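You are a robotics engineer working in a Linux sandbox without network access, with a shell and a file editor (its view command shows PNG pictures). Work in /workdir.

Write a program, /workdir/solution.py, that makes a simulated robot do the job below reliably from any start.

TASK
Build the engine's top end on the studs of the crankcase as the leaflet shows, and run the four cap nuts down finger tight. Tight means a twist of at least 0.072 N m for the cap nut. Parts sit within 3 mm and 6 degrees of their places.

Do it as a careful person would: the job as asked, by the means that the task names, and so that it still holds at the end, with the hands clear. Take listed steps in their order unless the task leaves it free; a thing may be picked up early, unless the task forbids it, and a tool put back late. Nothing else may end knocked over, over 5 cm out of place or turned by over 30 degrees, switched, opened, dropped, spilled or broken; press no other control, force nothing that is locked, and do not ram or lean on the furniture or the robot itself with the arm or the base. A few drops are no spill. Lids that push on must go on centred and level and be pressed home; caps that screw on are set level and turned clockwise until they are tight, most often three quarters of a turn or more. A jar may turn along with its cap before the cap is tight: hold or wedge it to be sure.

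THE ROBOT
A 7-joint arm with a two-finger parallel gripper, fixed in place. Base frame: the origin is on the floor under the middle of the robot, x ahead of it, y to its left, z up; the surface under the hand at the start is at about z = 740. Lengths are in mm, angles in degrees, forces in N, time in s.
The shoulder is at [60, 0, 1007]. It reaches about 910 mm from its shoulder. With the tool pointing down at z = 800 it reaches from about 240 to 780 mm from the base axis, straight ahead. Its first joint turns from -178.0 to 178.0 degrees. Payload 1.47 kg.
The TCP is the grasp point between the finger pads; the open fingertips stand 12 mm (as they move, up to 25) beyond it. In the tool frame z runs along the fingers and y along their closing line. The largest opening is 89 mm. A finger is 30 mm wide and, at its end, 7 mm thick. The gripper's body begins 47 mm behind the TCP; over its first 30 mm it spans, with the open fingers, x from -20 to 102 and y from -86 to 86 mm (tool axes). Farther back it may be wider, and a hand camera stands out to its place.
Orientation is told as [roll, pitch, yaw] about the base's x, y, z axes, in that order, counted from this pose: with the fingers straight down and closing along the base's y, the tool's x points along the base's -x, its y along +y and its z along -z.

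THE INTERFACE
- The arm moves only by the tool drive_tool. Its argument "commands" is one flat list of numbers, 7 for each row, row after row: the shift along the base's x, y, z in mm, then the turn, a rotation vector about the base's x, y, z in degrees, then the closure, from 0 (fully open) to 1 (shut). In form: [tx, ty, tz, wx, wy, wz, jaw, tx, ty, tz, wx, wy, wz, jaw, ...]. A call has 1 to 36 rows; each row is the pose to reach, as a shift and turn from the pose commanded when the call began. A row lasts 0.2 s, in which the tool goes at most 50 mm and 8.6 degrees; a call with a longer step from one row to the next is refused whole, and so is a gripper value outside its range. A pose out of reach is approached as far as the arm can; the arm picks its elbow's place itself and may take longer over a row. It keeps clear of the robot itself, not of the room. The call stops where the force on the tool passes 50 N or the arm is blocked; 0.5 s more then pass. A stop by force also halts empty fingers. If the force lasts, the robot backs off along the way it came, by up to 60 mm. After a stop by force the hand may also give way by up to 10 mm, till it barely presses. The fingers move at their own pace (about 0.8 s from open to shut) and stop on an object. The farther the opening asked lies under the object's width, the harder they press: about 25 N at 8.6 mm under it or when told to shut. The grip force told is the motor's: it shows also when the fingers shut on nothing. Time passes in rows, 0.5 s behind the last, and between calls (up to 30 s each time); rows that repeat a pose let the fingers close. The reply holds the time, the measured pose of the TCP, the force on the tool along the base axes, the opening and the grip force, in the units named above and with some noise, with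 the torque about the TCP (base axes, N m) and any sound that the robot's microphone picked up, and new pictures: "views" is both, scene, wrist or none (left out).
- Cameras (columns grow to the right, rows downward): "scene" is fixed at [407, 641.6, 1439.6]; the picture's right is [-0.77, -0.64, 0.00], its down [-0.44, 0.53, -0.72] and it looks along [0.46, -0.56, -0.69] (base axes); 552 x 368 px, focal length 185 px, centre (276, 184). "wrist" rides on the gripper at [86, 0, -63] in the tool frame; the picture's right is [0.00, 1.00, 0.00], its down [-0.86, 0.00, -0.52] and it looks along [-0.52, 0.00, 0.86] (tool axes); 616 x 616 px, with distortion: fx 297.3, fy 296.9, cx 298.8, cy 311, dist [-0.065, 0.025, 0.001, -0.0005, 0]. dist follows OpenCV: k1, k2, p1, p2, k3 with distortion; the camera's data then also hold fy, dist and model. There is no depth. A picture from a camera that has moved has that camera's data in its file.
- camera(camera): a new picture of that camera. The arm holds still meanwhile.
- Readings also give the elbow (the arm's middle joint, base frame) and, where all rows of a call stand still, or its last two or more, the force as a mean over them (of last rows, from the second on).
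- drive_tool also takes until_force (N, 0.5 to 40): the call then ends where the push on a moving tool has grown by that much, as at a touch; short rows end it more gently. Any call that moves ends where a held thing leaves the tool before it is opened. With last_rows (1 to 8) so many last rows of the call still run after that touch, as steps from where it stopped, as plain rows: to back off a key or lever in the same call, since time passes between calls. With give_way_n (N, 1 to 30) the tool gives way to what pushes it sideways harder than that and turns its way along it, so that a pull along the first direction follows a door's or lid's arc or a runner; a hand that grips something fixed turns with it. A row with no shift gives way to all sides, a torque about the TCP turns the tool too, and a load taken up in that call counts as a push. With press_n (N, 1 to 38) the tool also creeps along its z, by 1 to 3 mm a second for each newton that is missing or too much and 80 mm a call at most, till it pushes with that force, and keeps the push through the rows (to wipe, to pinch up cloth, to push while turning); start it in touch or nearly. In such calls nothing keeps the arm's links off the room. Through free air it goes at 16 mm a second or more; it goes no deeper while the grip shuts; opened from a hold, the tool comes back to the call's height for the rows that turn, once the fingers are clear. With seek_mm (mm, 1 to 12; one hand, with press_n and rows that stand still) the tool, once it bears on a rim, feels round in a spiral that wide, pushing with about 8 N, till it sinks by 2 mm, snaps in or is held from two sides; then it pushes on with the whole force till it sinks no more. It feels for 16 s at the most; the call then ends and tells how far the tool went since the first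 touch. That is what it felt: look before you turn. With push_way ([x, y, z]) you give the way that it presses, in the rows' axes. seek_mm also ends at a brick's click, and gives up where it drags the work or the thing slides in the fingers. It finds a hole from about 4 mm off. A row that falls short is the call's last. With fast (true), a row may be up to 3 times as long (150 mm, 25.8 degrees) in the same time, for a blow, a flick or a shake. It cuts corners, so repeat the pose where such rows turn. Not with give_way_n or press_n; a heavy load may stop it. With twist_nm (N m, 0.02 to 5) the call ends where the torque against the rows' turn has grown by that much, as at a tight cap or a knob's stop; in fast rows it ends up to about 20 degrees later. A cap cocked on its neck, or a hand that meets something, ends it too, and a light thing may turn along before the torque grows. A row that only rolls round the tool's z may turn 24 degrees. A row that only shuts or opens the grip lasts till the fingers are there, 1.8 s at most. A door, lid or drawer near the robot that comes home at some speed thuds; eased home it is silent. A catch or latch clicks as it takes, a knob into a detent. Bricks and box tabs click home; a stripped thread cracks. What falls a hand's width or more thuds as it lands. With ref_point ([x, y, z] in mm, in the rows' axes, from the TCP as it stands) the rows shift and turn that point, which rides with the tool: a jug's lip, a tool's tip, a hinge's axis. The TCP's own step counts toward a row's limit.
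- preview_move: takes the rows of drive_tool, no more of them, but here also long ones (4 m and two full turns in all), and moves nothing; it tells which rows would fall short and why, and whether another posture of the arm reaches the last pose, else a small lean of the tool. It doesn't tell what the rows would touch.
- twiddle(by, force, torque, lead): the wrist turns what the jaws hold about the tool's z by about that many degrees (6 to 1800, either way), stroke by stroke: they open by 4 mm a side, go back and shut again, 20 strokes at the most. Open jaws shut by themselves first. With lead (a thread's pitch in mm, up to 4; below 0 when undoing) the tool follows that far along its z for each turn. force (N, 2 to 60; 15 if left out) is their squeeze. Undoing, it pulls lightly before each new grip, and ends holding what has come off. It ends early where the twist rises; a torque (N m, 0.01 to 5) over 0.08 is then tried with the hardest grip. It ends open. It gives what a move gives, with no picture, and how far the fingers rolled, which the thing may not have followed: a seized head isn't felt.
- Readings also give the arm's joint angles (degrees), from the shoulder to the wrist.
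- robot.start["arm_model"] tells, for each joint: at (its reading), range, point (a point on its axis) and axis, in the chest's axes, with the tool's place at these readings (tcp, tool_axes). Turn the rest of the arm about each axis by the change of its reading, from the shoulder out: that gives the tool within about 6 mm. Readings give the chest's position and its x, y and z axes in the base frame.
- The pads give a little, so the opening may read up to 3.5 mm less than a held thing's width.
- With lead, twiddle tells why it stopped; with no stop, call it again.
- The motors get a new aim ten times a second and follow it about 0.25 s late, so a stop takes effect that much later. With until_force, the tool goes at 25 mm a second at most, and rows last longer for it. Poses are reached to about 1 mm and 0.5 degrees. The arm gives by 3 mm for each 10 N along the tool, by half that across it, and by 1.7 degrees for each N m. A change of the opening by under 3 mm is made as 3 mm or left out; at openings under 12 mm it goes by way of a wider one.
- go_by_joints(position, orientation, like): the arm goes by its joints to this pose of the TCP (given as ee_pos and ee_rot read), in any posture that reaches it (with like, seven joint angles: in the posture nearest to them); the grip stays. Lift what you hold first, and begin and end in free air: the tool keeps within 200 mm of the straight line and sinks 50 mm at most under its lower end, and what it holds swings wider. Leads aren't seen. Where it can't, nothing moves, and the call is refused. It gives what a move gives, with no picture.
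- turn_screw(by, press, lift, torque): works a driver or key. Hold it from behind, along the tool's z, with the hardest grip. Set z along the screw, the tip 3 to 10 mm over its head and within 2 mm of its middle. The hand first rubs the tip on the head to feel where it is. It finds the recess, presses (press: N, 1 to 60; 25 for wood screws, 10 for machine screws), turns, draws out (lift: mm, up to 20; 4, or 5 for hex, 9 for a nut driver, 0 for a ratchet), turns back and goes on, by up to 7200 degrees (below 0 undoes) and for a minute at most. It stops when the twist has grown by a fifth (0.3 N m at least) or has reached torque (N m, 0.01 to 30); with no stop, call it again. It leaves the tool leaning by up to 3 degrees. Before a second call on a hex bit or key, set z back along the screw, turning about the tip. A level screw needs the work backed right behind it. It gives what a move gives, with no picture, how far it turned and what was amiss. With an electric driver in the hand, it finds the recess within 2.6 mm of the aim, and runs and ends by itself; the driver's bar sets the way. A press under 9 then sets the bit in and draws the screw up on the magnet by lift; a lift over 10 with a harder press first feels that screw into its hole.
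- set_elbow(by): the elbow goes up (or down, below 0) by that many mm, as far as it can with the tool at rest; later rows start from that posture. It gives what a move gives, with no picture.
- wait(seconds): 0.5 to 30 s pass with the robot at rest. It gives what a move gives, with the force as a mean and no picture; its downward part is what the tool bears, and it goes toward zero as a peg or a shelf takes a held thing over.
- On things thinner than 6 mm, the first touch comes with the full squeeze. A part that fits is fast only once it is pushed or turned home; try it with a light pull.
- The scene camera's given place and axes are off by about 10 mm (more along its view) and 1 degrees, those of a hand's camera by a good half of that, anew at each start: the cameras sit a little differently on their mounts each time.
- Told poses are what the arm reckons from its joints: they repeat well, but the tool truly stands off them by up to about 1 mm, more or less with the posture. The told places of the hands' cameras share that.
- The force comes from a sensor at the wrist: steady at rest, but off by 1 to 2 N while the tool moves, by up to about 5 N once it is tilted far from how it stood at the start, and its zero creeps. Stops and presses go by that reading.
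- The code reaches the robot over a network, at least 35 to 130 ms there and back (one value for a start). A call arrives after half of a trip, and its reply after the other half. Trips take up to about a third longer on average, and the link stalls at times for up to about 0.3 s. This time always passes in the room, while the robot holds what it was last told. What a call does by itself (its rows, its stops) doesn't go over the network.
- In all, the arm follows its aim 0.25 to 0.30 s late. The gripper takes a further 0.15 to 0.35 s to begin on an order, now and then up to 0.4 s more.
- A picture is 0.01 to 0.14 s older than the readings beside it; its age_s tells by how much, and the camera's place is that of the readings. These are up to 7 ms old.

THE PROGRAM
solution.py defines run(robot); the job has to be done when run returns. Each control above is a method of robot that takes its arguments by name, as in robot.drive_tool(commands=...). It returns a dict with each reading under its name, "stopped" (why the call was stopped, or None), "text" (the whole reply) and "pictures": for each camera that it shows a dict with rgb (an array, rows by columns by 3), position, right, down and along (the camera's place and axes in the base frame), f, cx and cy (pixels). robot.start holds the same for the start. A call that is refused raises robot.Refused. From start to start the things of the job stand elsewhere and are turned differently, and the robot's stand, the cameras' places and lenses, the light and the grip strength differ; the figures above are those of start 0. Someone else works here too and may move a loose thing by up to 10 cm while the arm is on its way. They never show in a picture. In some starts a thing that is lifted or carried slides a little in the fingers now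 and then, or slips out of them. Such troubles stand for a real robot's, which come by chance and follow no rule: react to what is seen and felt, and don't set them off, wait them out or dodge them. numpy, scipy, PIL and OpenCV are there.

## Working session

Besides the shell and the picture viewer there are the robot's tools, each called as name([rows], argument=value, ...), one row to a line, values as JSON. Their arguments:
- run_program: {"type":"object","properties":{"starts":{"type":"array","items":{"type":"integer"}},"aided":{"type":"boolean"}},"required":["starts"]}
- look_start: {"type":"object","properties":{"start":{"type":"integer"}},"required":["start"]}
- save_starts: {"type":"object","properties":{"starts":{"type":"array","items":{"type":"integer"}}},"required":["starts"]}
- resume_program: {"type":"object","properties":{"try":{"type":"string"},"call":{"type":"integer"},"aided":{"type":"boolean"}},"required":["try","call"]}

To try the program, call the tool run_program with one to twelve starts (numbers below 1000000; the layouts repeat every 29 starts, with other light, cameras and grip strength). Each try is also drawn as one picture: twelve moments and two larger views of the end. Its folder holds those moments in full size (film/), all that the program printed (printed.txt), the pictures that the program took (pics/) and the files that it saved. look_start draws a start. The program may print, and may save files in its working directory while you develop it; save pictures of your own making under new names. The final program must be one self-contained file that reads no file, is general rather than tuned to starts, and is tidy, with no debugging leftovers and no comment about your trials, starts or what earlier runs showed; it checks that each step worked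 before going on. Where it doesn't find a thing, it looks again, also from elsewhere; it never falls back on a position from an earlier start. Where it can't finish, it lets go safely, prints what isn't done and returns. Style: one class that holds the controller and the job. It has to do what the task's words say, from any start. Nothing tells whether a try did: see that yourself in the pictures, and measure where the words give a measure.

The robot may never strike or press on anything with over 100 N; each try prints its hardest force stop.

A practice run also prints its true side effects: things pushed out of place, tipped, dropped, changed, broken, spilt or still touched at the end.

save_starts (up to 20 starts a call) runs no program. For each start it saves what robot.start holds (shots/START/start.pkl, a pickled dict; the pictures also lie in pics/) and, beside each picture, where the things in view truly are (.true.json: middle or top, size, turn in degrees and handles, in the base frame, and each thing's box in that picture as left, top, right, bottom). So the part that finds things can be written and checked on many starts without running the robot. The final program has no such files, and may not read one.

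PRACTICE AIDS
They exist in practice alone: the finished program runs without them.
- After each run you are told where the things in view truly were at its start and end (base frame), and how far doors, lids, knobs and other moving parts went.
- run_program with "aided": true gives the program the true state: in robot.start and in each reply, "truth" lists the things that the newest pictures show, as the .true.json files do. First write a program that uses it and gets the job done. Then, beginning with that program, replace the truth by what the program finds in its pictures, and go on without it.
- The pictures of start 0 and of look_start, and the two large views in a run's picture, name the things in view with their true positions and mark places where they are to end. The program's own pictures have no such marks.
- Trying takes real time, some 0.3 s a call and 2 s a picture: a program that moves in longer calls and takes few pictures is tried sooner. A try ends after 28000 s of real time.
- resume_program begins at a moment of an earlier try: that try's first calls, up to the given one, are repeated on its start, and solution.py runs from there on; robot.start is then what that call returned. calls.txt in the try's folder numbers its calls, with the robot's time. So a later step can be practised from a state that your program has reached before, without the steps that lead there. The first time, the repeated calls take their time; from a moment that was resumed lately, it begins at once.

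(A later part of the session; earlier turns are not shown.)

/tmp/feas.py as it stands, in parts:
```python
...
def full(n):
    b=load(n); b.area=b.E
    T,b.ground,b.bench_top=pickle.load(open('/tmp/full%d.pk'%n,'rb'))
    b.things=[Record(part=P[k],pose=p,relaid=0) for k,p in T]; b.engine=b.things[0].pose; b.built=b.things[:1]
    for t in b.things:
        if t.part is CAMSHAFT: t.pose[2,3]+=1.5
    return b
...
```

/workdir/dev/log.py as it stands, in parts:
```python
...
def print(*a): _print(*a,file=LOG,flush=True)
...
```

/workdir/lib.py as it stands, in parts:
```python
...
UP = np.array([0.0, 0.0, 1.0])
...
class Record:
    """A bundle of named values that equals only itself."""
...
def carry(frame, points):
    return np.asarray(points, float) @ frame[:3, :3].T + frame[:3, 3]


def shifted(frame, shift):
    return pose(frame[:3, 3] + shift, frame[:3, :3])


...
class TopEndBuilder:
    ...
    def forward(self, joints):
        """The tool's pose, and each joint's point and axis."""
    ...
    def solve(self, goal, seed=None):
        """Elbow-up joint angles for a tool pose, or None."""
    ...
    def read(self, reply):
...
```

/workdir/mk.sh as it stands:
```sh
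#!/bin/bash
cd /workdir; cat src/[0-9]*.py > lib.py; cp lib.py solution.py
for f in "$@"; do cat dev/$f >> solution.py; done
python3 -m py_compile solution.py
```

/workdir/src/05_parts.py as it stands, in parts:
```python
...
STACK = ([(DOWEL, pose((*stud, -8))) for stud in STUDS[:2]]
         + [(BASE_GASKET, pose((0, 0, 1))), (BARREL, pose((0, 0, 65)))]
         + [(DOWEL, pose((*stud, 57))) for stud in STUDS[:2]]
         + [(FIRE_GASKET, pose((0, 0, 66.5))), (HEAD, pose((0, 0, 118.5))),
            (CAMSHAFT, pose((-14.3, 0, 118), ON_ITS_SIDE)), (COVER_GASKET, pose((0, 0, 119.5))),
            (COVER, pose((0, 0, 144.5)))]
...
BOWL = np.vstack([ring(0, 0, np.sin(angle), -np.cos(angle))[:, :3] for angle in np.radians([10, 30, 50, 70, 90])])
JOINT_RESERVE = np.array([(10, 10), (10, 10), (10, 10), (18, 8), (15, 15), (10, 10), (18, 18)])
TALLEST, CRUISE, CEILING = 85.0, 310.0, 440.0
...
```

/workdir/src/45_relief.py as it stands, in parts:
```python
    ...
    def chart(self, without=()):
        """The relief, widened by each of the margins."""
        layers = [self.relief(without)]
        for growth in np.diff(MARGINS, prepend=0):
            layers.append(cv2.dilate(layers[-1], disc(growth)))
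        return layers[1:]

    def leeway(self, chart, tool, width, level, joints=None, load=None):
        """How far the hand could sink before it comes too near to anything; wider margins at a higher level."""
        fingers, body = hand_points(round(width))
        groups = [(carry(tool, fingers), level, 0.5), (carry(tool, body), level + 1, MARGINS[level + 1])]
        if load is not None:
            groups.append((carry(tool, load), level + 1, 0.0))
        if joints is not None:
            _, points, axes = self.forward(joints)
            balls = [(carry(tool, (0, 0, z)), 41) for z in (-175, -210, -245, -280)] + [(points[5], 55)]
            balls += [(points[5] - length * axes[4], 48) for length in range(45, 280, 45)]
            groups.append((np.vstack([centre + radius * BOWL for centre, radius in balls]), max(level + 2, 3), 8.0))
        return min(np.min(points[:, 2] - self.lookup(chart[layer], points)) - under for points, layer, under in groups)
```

View /workdir/v/m.png

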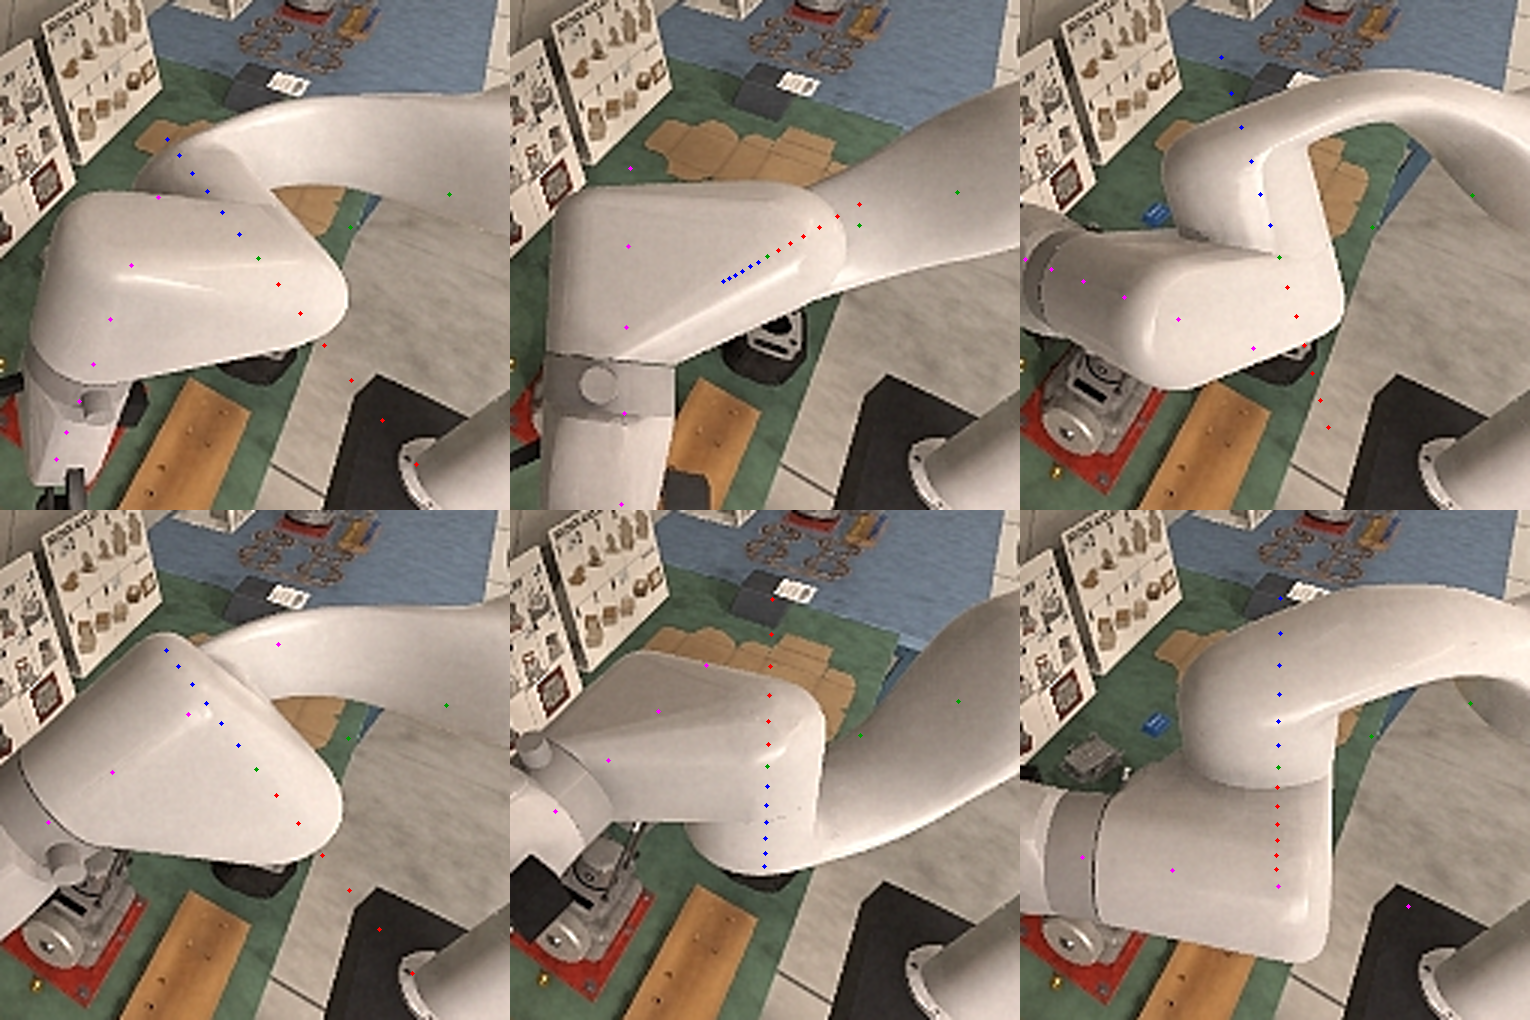

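```bash
cd /workdir; python3 - <<'EOF'
s=open('src/45_relief.py').read()
a=s.index("            balls = [(carry"); b=s.index("        return min(np.min(points")
s=s[:a]+'''            hub = carry(tool, [(0, 0, z) for z in (-175, -210, -245, -280)])
            balls = np.vstack([hub, (hub[1] + points[5]) / 2, points[5] - FOREARM @ axes[4:6]])
            groups.append(((balls[:, None] + 42 * BOWL).reshape(-1, 3), max(level + 1, 2), 6.0))
'''+s[b:]
open('src/45_relief.py','w').write(s)
s=open('src/05_parts.py').read()
s=s.replace("JOINT_RESERVE =","FOREARM = np.array([(0, -8), (0, 28), (0, 62), (45, 20), (45, 60), (90, 15), (90, 55), (135, 30), (180, 8), (225, 0), (270, 0)])\nJOINT_RESERVE =")
open('src/05_parts.py','w').write(s)
EOF
./mk.sh log.py; cat > /tmp/t.py <<'EOF'
import sys; sys.path.insert(0,'/workdir'); sys.path.insert(0,'/tmp')
from feas import *
b=full(3); b.things=b.things[:1]+[Record(part=p,pose=b.engine@s) for p,s in STACK[:-1]]; ch=b.chart()
q=np.array([22.2,30.3,11.0,106.5,-8.0,44.0,-37.8]); T=b.forward(q)[0]
for dz in (0,-10,-20):
    T2=shifted(T,UP*dz); k=b.solve(T2,q); print(T2[:3,3],b.leeway(ch,T2,26,0,k),b.leeway(ch,T2,26,0,b.solve(T2)))
EOF
python3 /tmp/t.py; awk '$1>=770 && $1<=822' runs/028_start3/moves.txt | grep -B1 -A1 "until_force" | cut -c1-200 | tail -14
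```

```text
[533.5 297.7 793.6] -2.4095071309094465 -2.3844044983087542
[533.5 297.7 783.6] -12.408772288861769 -12.373957477585577
[533.5 297.7 773.6] -22.410140842374062 -22.359808004443835
791 drive_tool 1 {'views': 'wrist'} t 1837.0 [533.4, 297.7, 868.0] [0.0, 0.0, -134.9] F [0.11, -0.87, -0.14] w 26.3 0.0 q [38.0, 22.9, -6.6, 103.8, 3.2, 53.5, -15.1]
792 drive_tool 3 {'until_force': 7} t 1840.6 [533.5, 297.6, 792.6] [0.0, 0.0, -134.9] F [-0.1, -0.9, 0.0] w 26.3 0.0 q [38.9, 30.1, -7.4, 106.6, 5.4, 43.6, -16.6]
793 drive_tool 1 {} t 1841.3 [533.5, 297.4, 792.8] [0.0, 0.0, -134.9] F [0.06, -0.96, -0.15] w 26.3 0.0 q [38.9, 30.0, -7.4, 106.7, 5.4, 43.6, -16.6]
--
796 drive_tool 1 {} t 1843.7 [533.8, 297.5, 793.9] [0.0, 0.0, -135.4] F [0.2, -0.7, -0.4] w 26.3 0.2 q [38.9, 30.0, -7.5, 106.6, 5.4, 43.8, -16.1]
797 drive_tool 6 {'until_force': 6} t 1845.4 [534.8, 298.1, 770.6] [0.1, 0.3, -134.8] F [0.0, -1.0, -0.5] w 26.3 0.1 q [38.4, 32.7, -6.9, 106.7, 5.7, 40.6, -16.9]
798 drive_tool 1 {} t 1846.2 [534.9, 298.2, 770.7] [0.1, 0.3, -134.8] F [-0.02, -1.03, -0.54] w 26.3 0.0 q [38.4, 32.7, -6.9, 106.8, 5.7, 40.6, -16.9]
```

```bash
cd /workdir; ls; wc -l src/*.py
```

```text
__pycache__
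base_dev.py
cal0.npy
cal0.py
dev
last.sh
lg.sh
lib.py
m2.py
m3.py
meas.py
mk.sh
mont.py
off.py
par.sh
pics
runs
shots
solution.py
src
start0
t1.py
v
vis_dev.py
  169 src/00_head.py
  124 src/05_parts.py
   26 src/10_init.py
  106 src/20_motion.py
  112 src/30_camera.py
   90 src/40_edges.py
   72 src/45_relief.py
  207 src/50_finding.py
   80 src/55_travel.py
  109 src/57_looking.py
  208 src/60_grasps.py
  120 src/70_handling.py
   91 src/80_job.py
 1514 total
```

```bash
cd /workdir; cat src/00_head.py src/05_parts.py src/10_init.py
```

```text
"""Builds an engine's top end on the studs of its crankcase.

Lengths are in mm and angles in degrees. A pose is a 4 x 4 matrix. A part's frame
has its origin on the cylinder's axis in its top face, x away from the chain
tunnel and z up; the engine's frame is the same, on the crankcase's deck.
"""
import functools
import itertools

import cv2
import numpy as np
from scipy import fft
from scipy.optimize import least_squares
from scipy.spatial.transform import Rotation

UP = np.array([0.0, 0.0, 1.0])
TOOL_DOWN = np.diag([-1.0, 1.0, -1.0])
ON_ITS_SIDE = np.array([[0.0, 0.0, 1.0], [0.0, 1.0, 0.0], [-1.0, 0.0, 0.0]])
FULL_OPEN = 88.8
CAMERA_PITCH = 31.2


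class Mishap(Exception):
    """A step didn't go as planned; it may be tried again."""


class Record:
    """A bundle of named values that equals only itself."""

    def __init__(self, **values):
        self.__dict__.update(values)


def unit(v):
    v = np.asarray(v, float)
    return v / np.maximum(np.linalg.norm(v, axis=-1, keepdims=True), 1e-9)


def spin(vector):
    """Rotation matrix of a rotation vector."""
    return cv2.Rodrigues(np.radians(np.asarray(vector, float)))[0]


def turn_of(matrix):
    """Rotation vector of a rotation matrix."""
    return Rotation.from_matrix(matrix[:3, :3]).as_rotvec(degrees=True)


def pose(position=(0, 0, 0), rotation=None):
    result = np.eye(4)
    result[:3, 3] = position
    if rotation is not None:
        result[:3, :3] = rotation
    return result


def flat(x, y, z, yaw=0.0):
    return pose((x, y, z), spin((0, 0, yaw)))


def inverse(frame):
    return pose(-frame[:3, :3].T @ frame[:3, 3], frame[:3, :3].T)


def carry(frame, points):
    return np.asarray(points, float) @ frame[:3, :3].T + frame[:3, 3]


def shifted(frame, shift):
    return pose(frame[:3, 3] + shift, frame[:3, :3])


def gap(a, b):
    """Distance and angle between two poses."""
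    return np.linalg.norm(b[:3, 3] - a[:3, 3]), np.linalg.norm(turn_of(b @ inverse(a)))


def blend(a, b, part):
    return pose(a[:3, 3] + part * (b[:3, 3] - a[:3, 3]), spin(part * turn_of(b @ inverse(a))) @ a[:3, :3])


def heading(vector):
    return np.degrees(np.arctan2(vector[1], vector[0]))


def bearing(angle):
    return np.array([np.cos(np.radians(angle)), np.sin(np.radians(angle)), 0.0])


def wrap(angle):
    return (angle + 180.0) % 360.0 - 180.0


def angle_between(a, b):
    return np.degrees(np.arccos(np.clip(unit(a) @ unit(b), -1, 1)))


def attitude(side, lean=0.0, roll=0.0):
    """Tool axes with the camera toward the heading `side` and the hand leaning that way."""
    return spin((0, 0, side + 180)) @ spin((0, -lean, 0)) @ spin((roll, 0, 0)) @ TOOL_DOWN


def tip_reach(width):
    """How far the fingertips stand beyond the TCP; they move on an arc."""
    swing = 35.5 - (FULL_OPEN - width) / 2
    return np.sqrt(55.0 ** 2 - swing ** 2) - 30.0


def first(entry):
    return entry[0]


def climb(rate, values, moves, steps):
    """Raises rate(values) by trying each move at each step size; returns the rate and the values."""
    best = rate(values)
    for step in steps:
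        for move in itertools.chain(*zip(moves, -moves)):
            while (score := rate(values + step * move)) > best:
                values, best = values + step * move, score
    return best, values


def disc(radius):
    x, y = np.mgrid[-int(radius):int(radius) + 1, -int(radius):int(radius) + 1]
    return (np.hypot(x, y) <= radius + 0.25).astype(np.uint8)


def peaks(score, radius, least):
    """Indices of the local maxima above a level, the highest first."""
    score = score.astype(np.float32)
    tops = np.argwhere((score > least) & (score >= cv2.dilate(score, disc(radius))))
    return [tuple(top) for top in tops[np.argsort(-score[tuple(tops.T)])]]


def corners(low, high):
    return np.array(list(itertools.product(*zip(low, high))), float)


def hand_pieces(width):
    """The hand as hexahedra in the tool frame: four corners at each of two levels."""
    def prism(x0, y0, z0, x1, y1, z1):
        return np.array([[x, y, z] for xs, ys, z in ((x0, y0, z0), (x1, y1, z1))
                         for x in xs for y in ys], float)

    tip, half = tip_reach(width), width / 2
    finger = [prism((-15, 15), (half, half + 7), tip, (-15, 15), (half, half + 7), tip - 15),
              prism((-16, 16), (half, half + 10), tip - 15, (-16, 16), (half, half + 11), tip - 38),
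              prism((-16, 16), (half + 2, half + 20), tip - 38, (-16, 16), (half + 2, half + 30), tip - 55),
              prism((-8, 8), (half + 5, half + 36), tip - 55, (-8, 8), (25, half + 42), tip - 80)]
    body = [prism((-20, 29), (-49, 49), -47, (-38, 38), (-45, 45), -150),
            prism((-58, -20), (-17, 17), -77, (-58, -20), (-17, 17), -116),
            prism((80, 100), (-20, 20), -52, (72, 110), (-20, 20), -75),
            prism((60, 110), (-20, 20), -75, (30, 90), (-20, 20), -115)]
    return finger + [piece * (1, -1, 1) for piece in finger] + body


@functools.cache
def hand_points(width):
    """Points on the fingers and on the rest of the hand, close enough that no stud fits between them."""
    def skin(piece, spacing):
        piece = piece.reshape(2, 2, 2, 3)
        counts = [int(np.linalg.norm(np.diff(piece, axis=axis), axis=-1).max() / spacing) + 2 for axis in range(3)]
        a, b, c = (np.linspace((1, 0), (0, 1), count) for count in counts)
        outer = np.pad(np.zeros(np.subtract(counts, 2), bool), 1, constant_values=True)
        return np.einsum("ai,bj,ck,ijkn->abcn", a, b, c, piece)[outer]

    pieces = hand_pieces(width)
    return np.vstack([skin(piece, 4.5) for piece in pieces[:8]]), np.vstack([skin(piece, 7) for piece in pieces[8:]])


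def stroke(vertices, z=0.0):
    """Points and tangents along a line of (x, y) vertices."""
    vertices = np.c_[vertices, np.full(len(vertices), z)]
    pieces = []
    for start, end in zip(vertices, vertices[1:]):
        count = int(np.linalg.norm(end - start) / 2.5) + 1
        parts = (np.arange(count)[:, None] + 0.5) / count
        pieces.append(np.c_[start + parts * (end - start), np.tile(unit(end - start), (count, 1))])
    return np.vstack(pieces)


def ring(x, y, radius, z=0.0):
    angles = np.linspace(0, 2 * np.pi, int(2 * radius) + 12, endpoint=False)
    cos, sin, zero = np.cos(angles), np.sin(angles), np.zeros_like(angles)
    return np.c_[x + radius * cos, y + radius * sin, z + zero, -sin, cos, zero]


def both_sides(vertices, z=0.0):
    return [stroke(np.multiply(vertices, (1, side)), z) for side in (1, -1)]


def window(left, right, half):
    return both_sides([(left, 0), (left, half - 2), (left + 2, half), (right - 2, half), (right, half - 2), (right, 0)])


def box(left, right, half, top=0.0, y=0.0, depth=0.0):
    return corners((left, y - half, top - depth), (right, y + half, top))


def flat_part(name, height, lines, solids, tint=None):
    """A part known by the lines of its top face. A solid is a convex outline followed by its openings."""
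    return Record(name=name, height=height, lines=np.vstack(lines), solids=solids, tint=tint, profile=None, least=0.5)


def turned_part(name, least, profile, rims):
    """A part known by its (z, radius) profile and the rims that show; its origin is on its axis."""
    profile = np.array(profile, float)
    cloud = np.vstack([ring(0, 0, radius, z) for z, radius in profile])[:, :3]
    return Record(name=name, height=profile[-1, 0], lines=np.vstack([ring(0, 0, radius, z) for z, radius in rims]),
                  solids=[[cloud]], tint=None, profile=profile, least=least)


def gasket(name, height, openings, lines, tint):
    outlines = [np.vstack(outline)[:, :3] for outline in [RIM] + openings]
    return flat_part(name, height, RIM + WIDE_HOLES + sum(openings, lines), [outlines], tint)


DECK, PISTON_TOP, STUD_TIP = 100.0, 39.0, 153.5
STUDS = np.array([(28.0, 27.0), (-28.0, -27.0), (28.0, -27.0), (-28.0, 27.0)])
RIM = both_sides([(-63.1, 0), (-62.1, 23.8), (-58.2, 27.2), (-50.5, 28.1), (-43.4, 31), (-34.4, 36.3), (-15, 37.1),
                  (15, 37.1), (34.5, 35.9), (37.3, 32.4), (38.3, 0)])
TUNNEL = window(-55.7, -42.2, 20.6)
WIDE_HOLES = [ring(x, y, 5.1) for x, y in STUDS]
HOLES = [ring(x, y, 3.5) for x, y in STUDS]
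BOSSES = [ring(x, y, 8.0) for x, y in STUDS]
RAILS = (-135, -89, -23, 23, 89, 135)

BASE_GASKET = gasket("base gasket", 1.0, [TUNNEL, [ring(0, 0, 28.2)]], [], (-0.35, 0.3))
FIRE_GASKET = gasket("fire ring gasket", 1.5, [TUNNEL, [ring(0, 0, 25.2)]], [ring(0, 0, 28.5)], (0.07, 0.05))
COVER_GASKET = gasket("cover gasket", 1.0, [window(-55.7, 28, 18.6)], [], (0.72, 0.75))
BARREL = flat_part("barrel", 76.0, RIM + TUNNEL + WIDE_HOLES[:2] + HOLES[2:] + [ring(0, 0, 25.0)],
                   [[box(-63, 47.5, 46, depth=76)]])
HEAD = flat_part("head", 52.0,
                 RIM + HOLES + both_sides([(-56, 0), (-56, 16.7), (-54, 18.7), (-38, 18.7), (-38, 13)])
                 + both_sides([(-28, 13), (-28, 18.7), (16, 18.7), (16, 13)]) + both_sides([(27.7, 0), (27.7, 16)]),
                 [[box(-63, 47.5, 46, depth=52), box(-27, 15, 18.7)], [box(-27, 15, 18.7, -19.5)]])
COVER = flat_part("cover", 25.0,
                  [boss[np.abs(boss[:, 1]) > 22] for boss in BOSSES] + HOLES
                  + both_sides([(-58.4, 0), (-58.4, 21.5), (-35, 21.5)]) + both_sides([(-21, 21.5), (21, 21.5)])
                  + both_sides([(31.5, 0), (31.5, 19)]),
                  [[box(-63, 38, 37, -21, depth=4)], [box(-59, 32, 22)]] + [[boss[:, :3]] for boss in BOSSES])
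BLOCK = flat_part("block", 12.0,
                  both_sides([(-145, 0), (-145, 42), (145, 42), (145, 0)])
                  + [ring(x, 20, 5.1) for x in (-128, -88, -48, -8)],
                  [[box(-145, 145, 42)]] + [[box(x - 5, x + 5, 3.5, 7, y)] for x in (62, 116) for y in (-11, 11)])
RACK = flat_part("rack", 12.0,
                 [stroke([(side * 52, y - 4), (side * 66, y - 4), (side * 66, y + 4), (side * 52, y + 4)])
                  for y in RAILS for side in (-1, 1)]
                 + [stroke([(x, -130), (x, 130)], -6) for x in (-64, -54, 54, 64)],
                 [[box(-66, 66, 4, 0, y)] for y in RAILS] + [[box(x - 5, x + 5, 139, -5)] for x in (-59, 59)])
CRANKCASE = flat_part("crankcase", DECK, RIM + TUNNEL + [ring(0, 0, 25.0, PISTON_TOP)],
                      [[box(-98, 88, 72, 8 - DECK)], [box(-66, 54, 66, 36 - DECK)], [box(-68, 52, 55, -14)],
                       [box(-92, 72, 38, -14)], [box(-64, 39, 38)], [ring(0, 0, 25, PISTON_TOP)[:, :3]]]
                      + [[ring(x, y, 8, 14 - DECK)[:, :3]] for x in (-86, 76) for y in (-60, 60)]
                      + [[ring(x, y, 3, STUD_TIP)[:, :3]] for x, y in STUDS])
DOWEL = turned_part("dowel", 0.35, [(0, 5), (16, 5)], [(0, 5), (16, 5), (16, 3.4), (0, 3.4)])
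NUT = turned_part("cap nut", 0.5, [(0, 7.7), (1.5, 7.7), (1.5, 6.5), (9.5, 6.5), (9.5, 6), (10.5, 6), (12.8, 5.55),
                              (14.7, 4.25), (16, 2.3), (16.5, 0.3)], [(0, 7.7), (1.5, 7.7), (9.5, 6.5)])
CAMSHAFT = turned_part("camshaft", 0.35, [(-39, 15.5), (-34, 15.5), (-34, 7), (-23, 7), (-23, 13), (-15, 13), (-15, 7),
                                    (-5, 7), (-5, 10), (5, 10), (5, 7), (13, 7), (13, 10), (23, 10), (23, 7), (31, 7),
                                    (31, 13), (39, 13)],
                       [(-39, 15.5), (-34, 15.5), (-23, 13), (-15, 13), (-5, 10), (5, 10), (13, 10), (23, 10),
                        (31, 13), (39, 13)])
GASKETS = (BASE_GASKET, FIRE_GASKET, COVER_GASKET)
STACK = ([(DOWEL, pose((*stud, -8))) for stud in STUDS[:2]]
         + [(BASE_GASKET, pose((0, 0, 1))), (BARREL, pose((0, 0, 65)))]
         + [(DOWEL, pose((*stud, 57))) for stud in STUDS[:2]]
         + [(FIRE_GASKET, pose((0, 0, 66.5))), (HEAD, pose((0, 0, 118.5))),
            (CAMSHAFT, pose((-14.3, 0, 118), ON_ITS_SIDE)), (COVER_GASKET, pose((0, 0, 119.5))),
            (COVER, pose((0, 0, 144.5)))]
         + [(NUT, pose((*stud, 144.5))) for stud in STUDS])
NUT_LYING = 98.0
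RESTS = {NUT: {0: 0, 10: 0.3, 20: 1, 30: 2.5, NUT_LYING: 7, 80: 8, 120: 8},
         DOWEL: {0: 0, 10: 1, 18: 3, 90: 7}, CAMSHAFT: {90: 0}}
LEAFLET_LEAN, LEAFLET_HEIGHT = 26.0, 270.0
MARGINS = (1, 3, 6, 10, 16, 24)
BOWL = np.vstack([ring(0, 0, np.sin(angle), -np.cos(angle))[:, :3] for angle in np.radians([10, 30, 50, 70, 90])])
FOREARM = np.array([(0, -8), (0, 28), (0, 62), (45, 20), (45, 60), (90, 15), (90, 55), (135, 30), (180, 8), (225, 0), (270, 0)])
JOINT_RESERVE = np.array([(10, 10), (10, 10), (10, 10), (18, 8), (15, 15), (10, 10), (18, 18)])
TALLEST, CRUISE, CEILING = 85.0, 310.0, 440.0
HOVER = 22.0
AREA = np.array([560, 460])


@functools.cache
def bulk(part):
    """Points all over a part's outside, or over the box that holds it."""
    cloud = np.vstack([solid[0] for solid in part.solids])
    if part.profile is not None:
        return cloud
    low, high = cloud.min(0), cloud.max(0)
    xs, ys = (np.linspace(a, b, int((b - a) / 12) + 2) for a, b in zip(low[:2], high))
    return np.array(list(itertools.product(xs, ys, (-part.height, 0))))


class TopEndBuilder:
    """The controller and the job."""

    def __init__(self, robot):
        self.robot = robot
        start = robot.start
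        self.read(start)
        self.jaw = 0.0
        self.aim = self.tool
        model = start["arm_model"]
        chest = np.array(start["chest position"])
        self.arm = Record(at=np.array(model["at"]), limits=np.array(model["range"]),
                          points=np.array(model["point"]) + chest, axes=unit(model["axis"]),
                          tool=self.tool.copy())
        self.shoulder = self.arm.points[0]
        self.mount = self.told_axes = None
        self.bench = 740.0
        self.area = self.engine = self.ground = self.bench_top = None
        self.overviews = []
        self.things = []
        self.built = []
        self.held = None
        self.failed = []
        self.scans = 0
```

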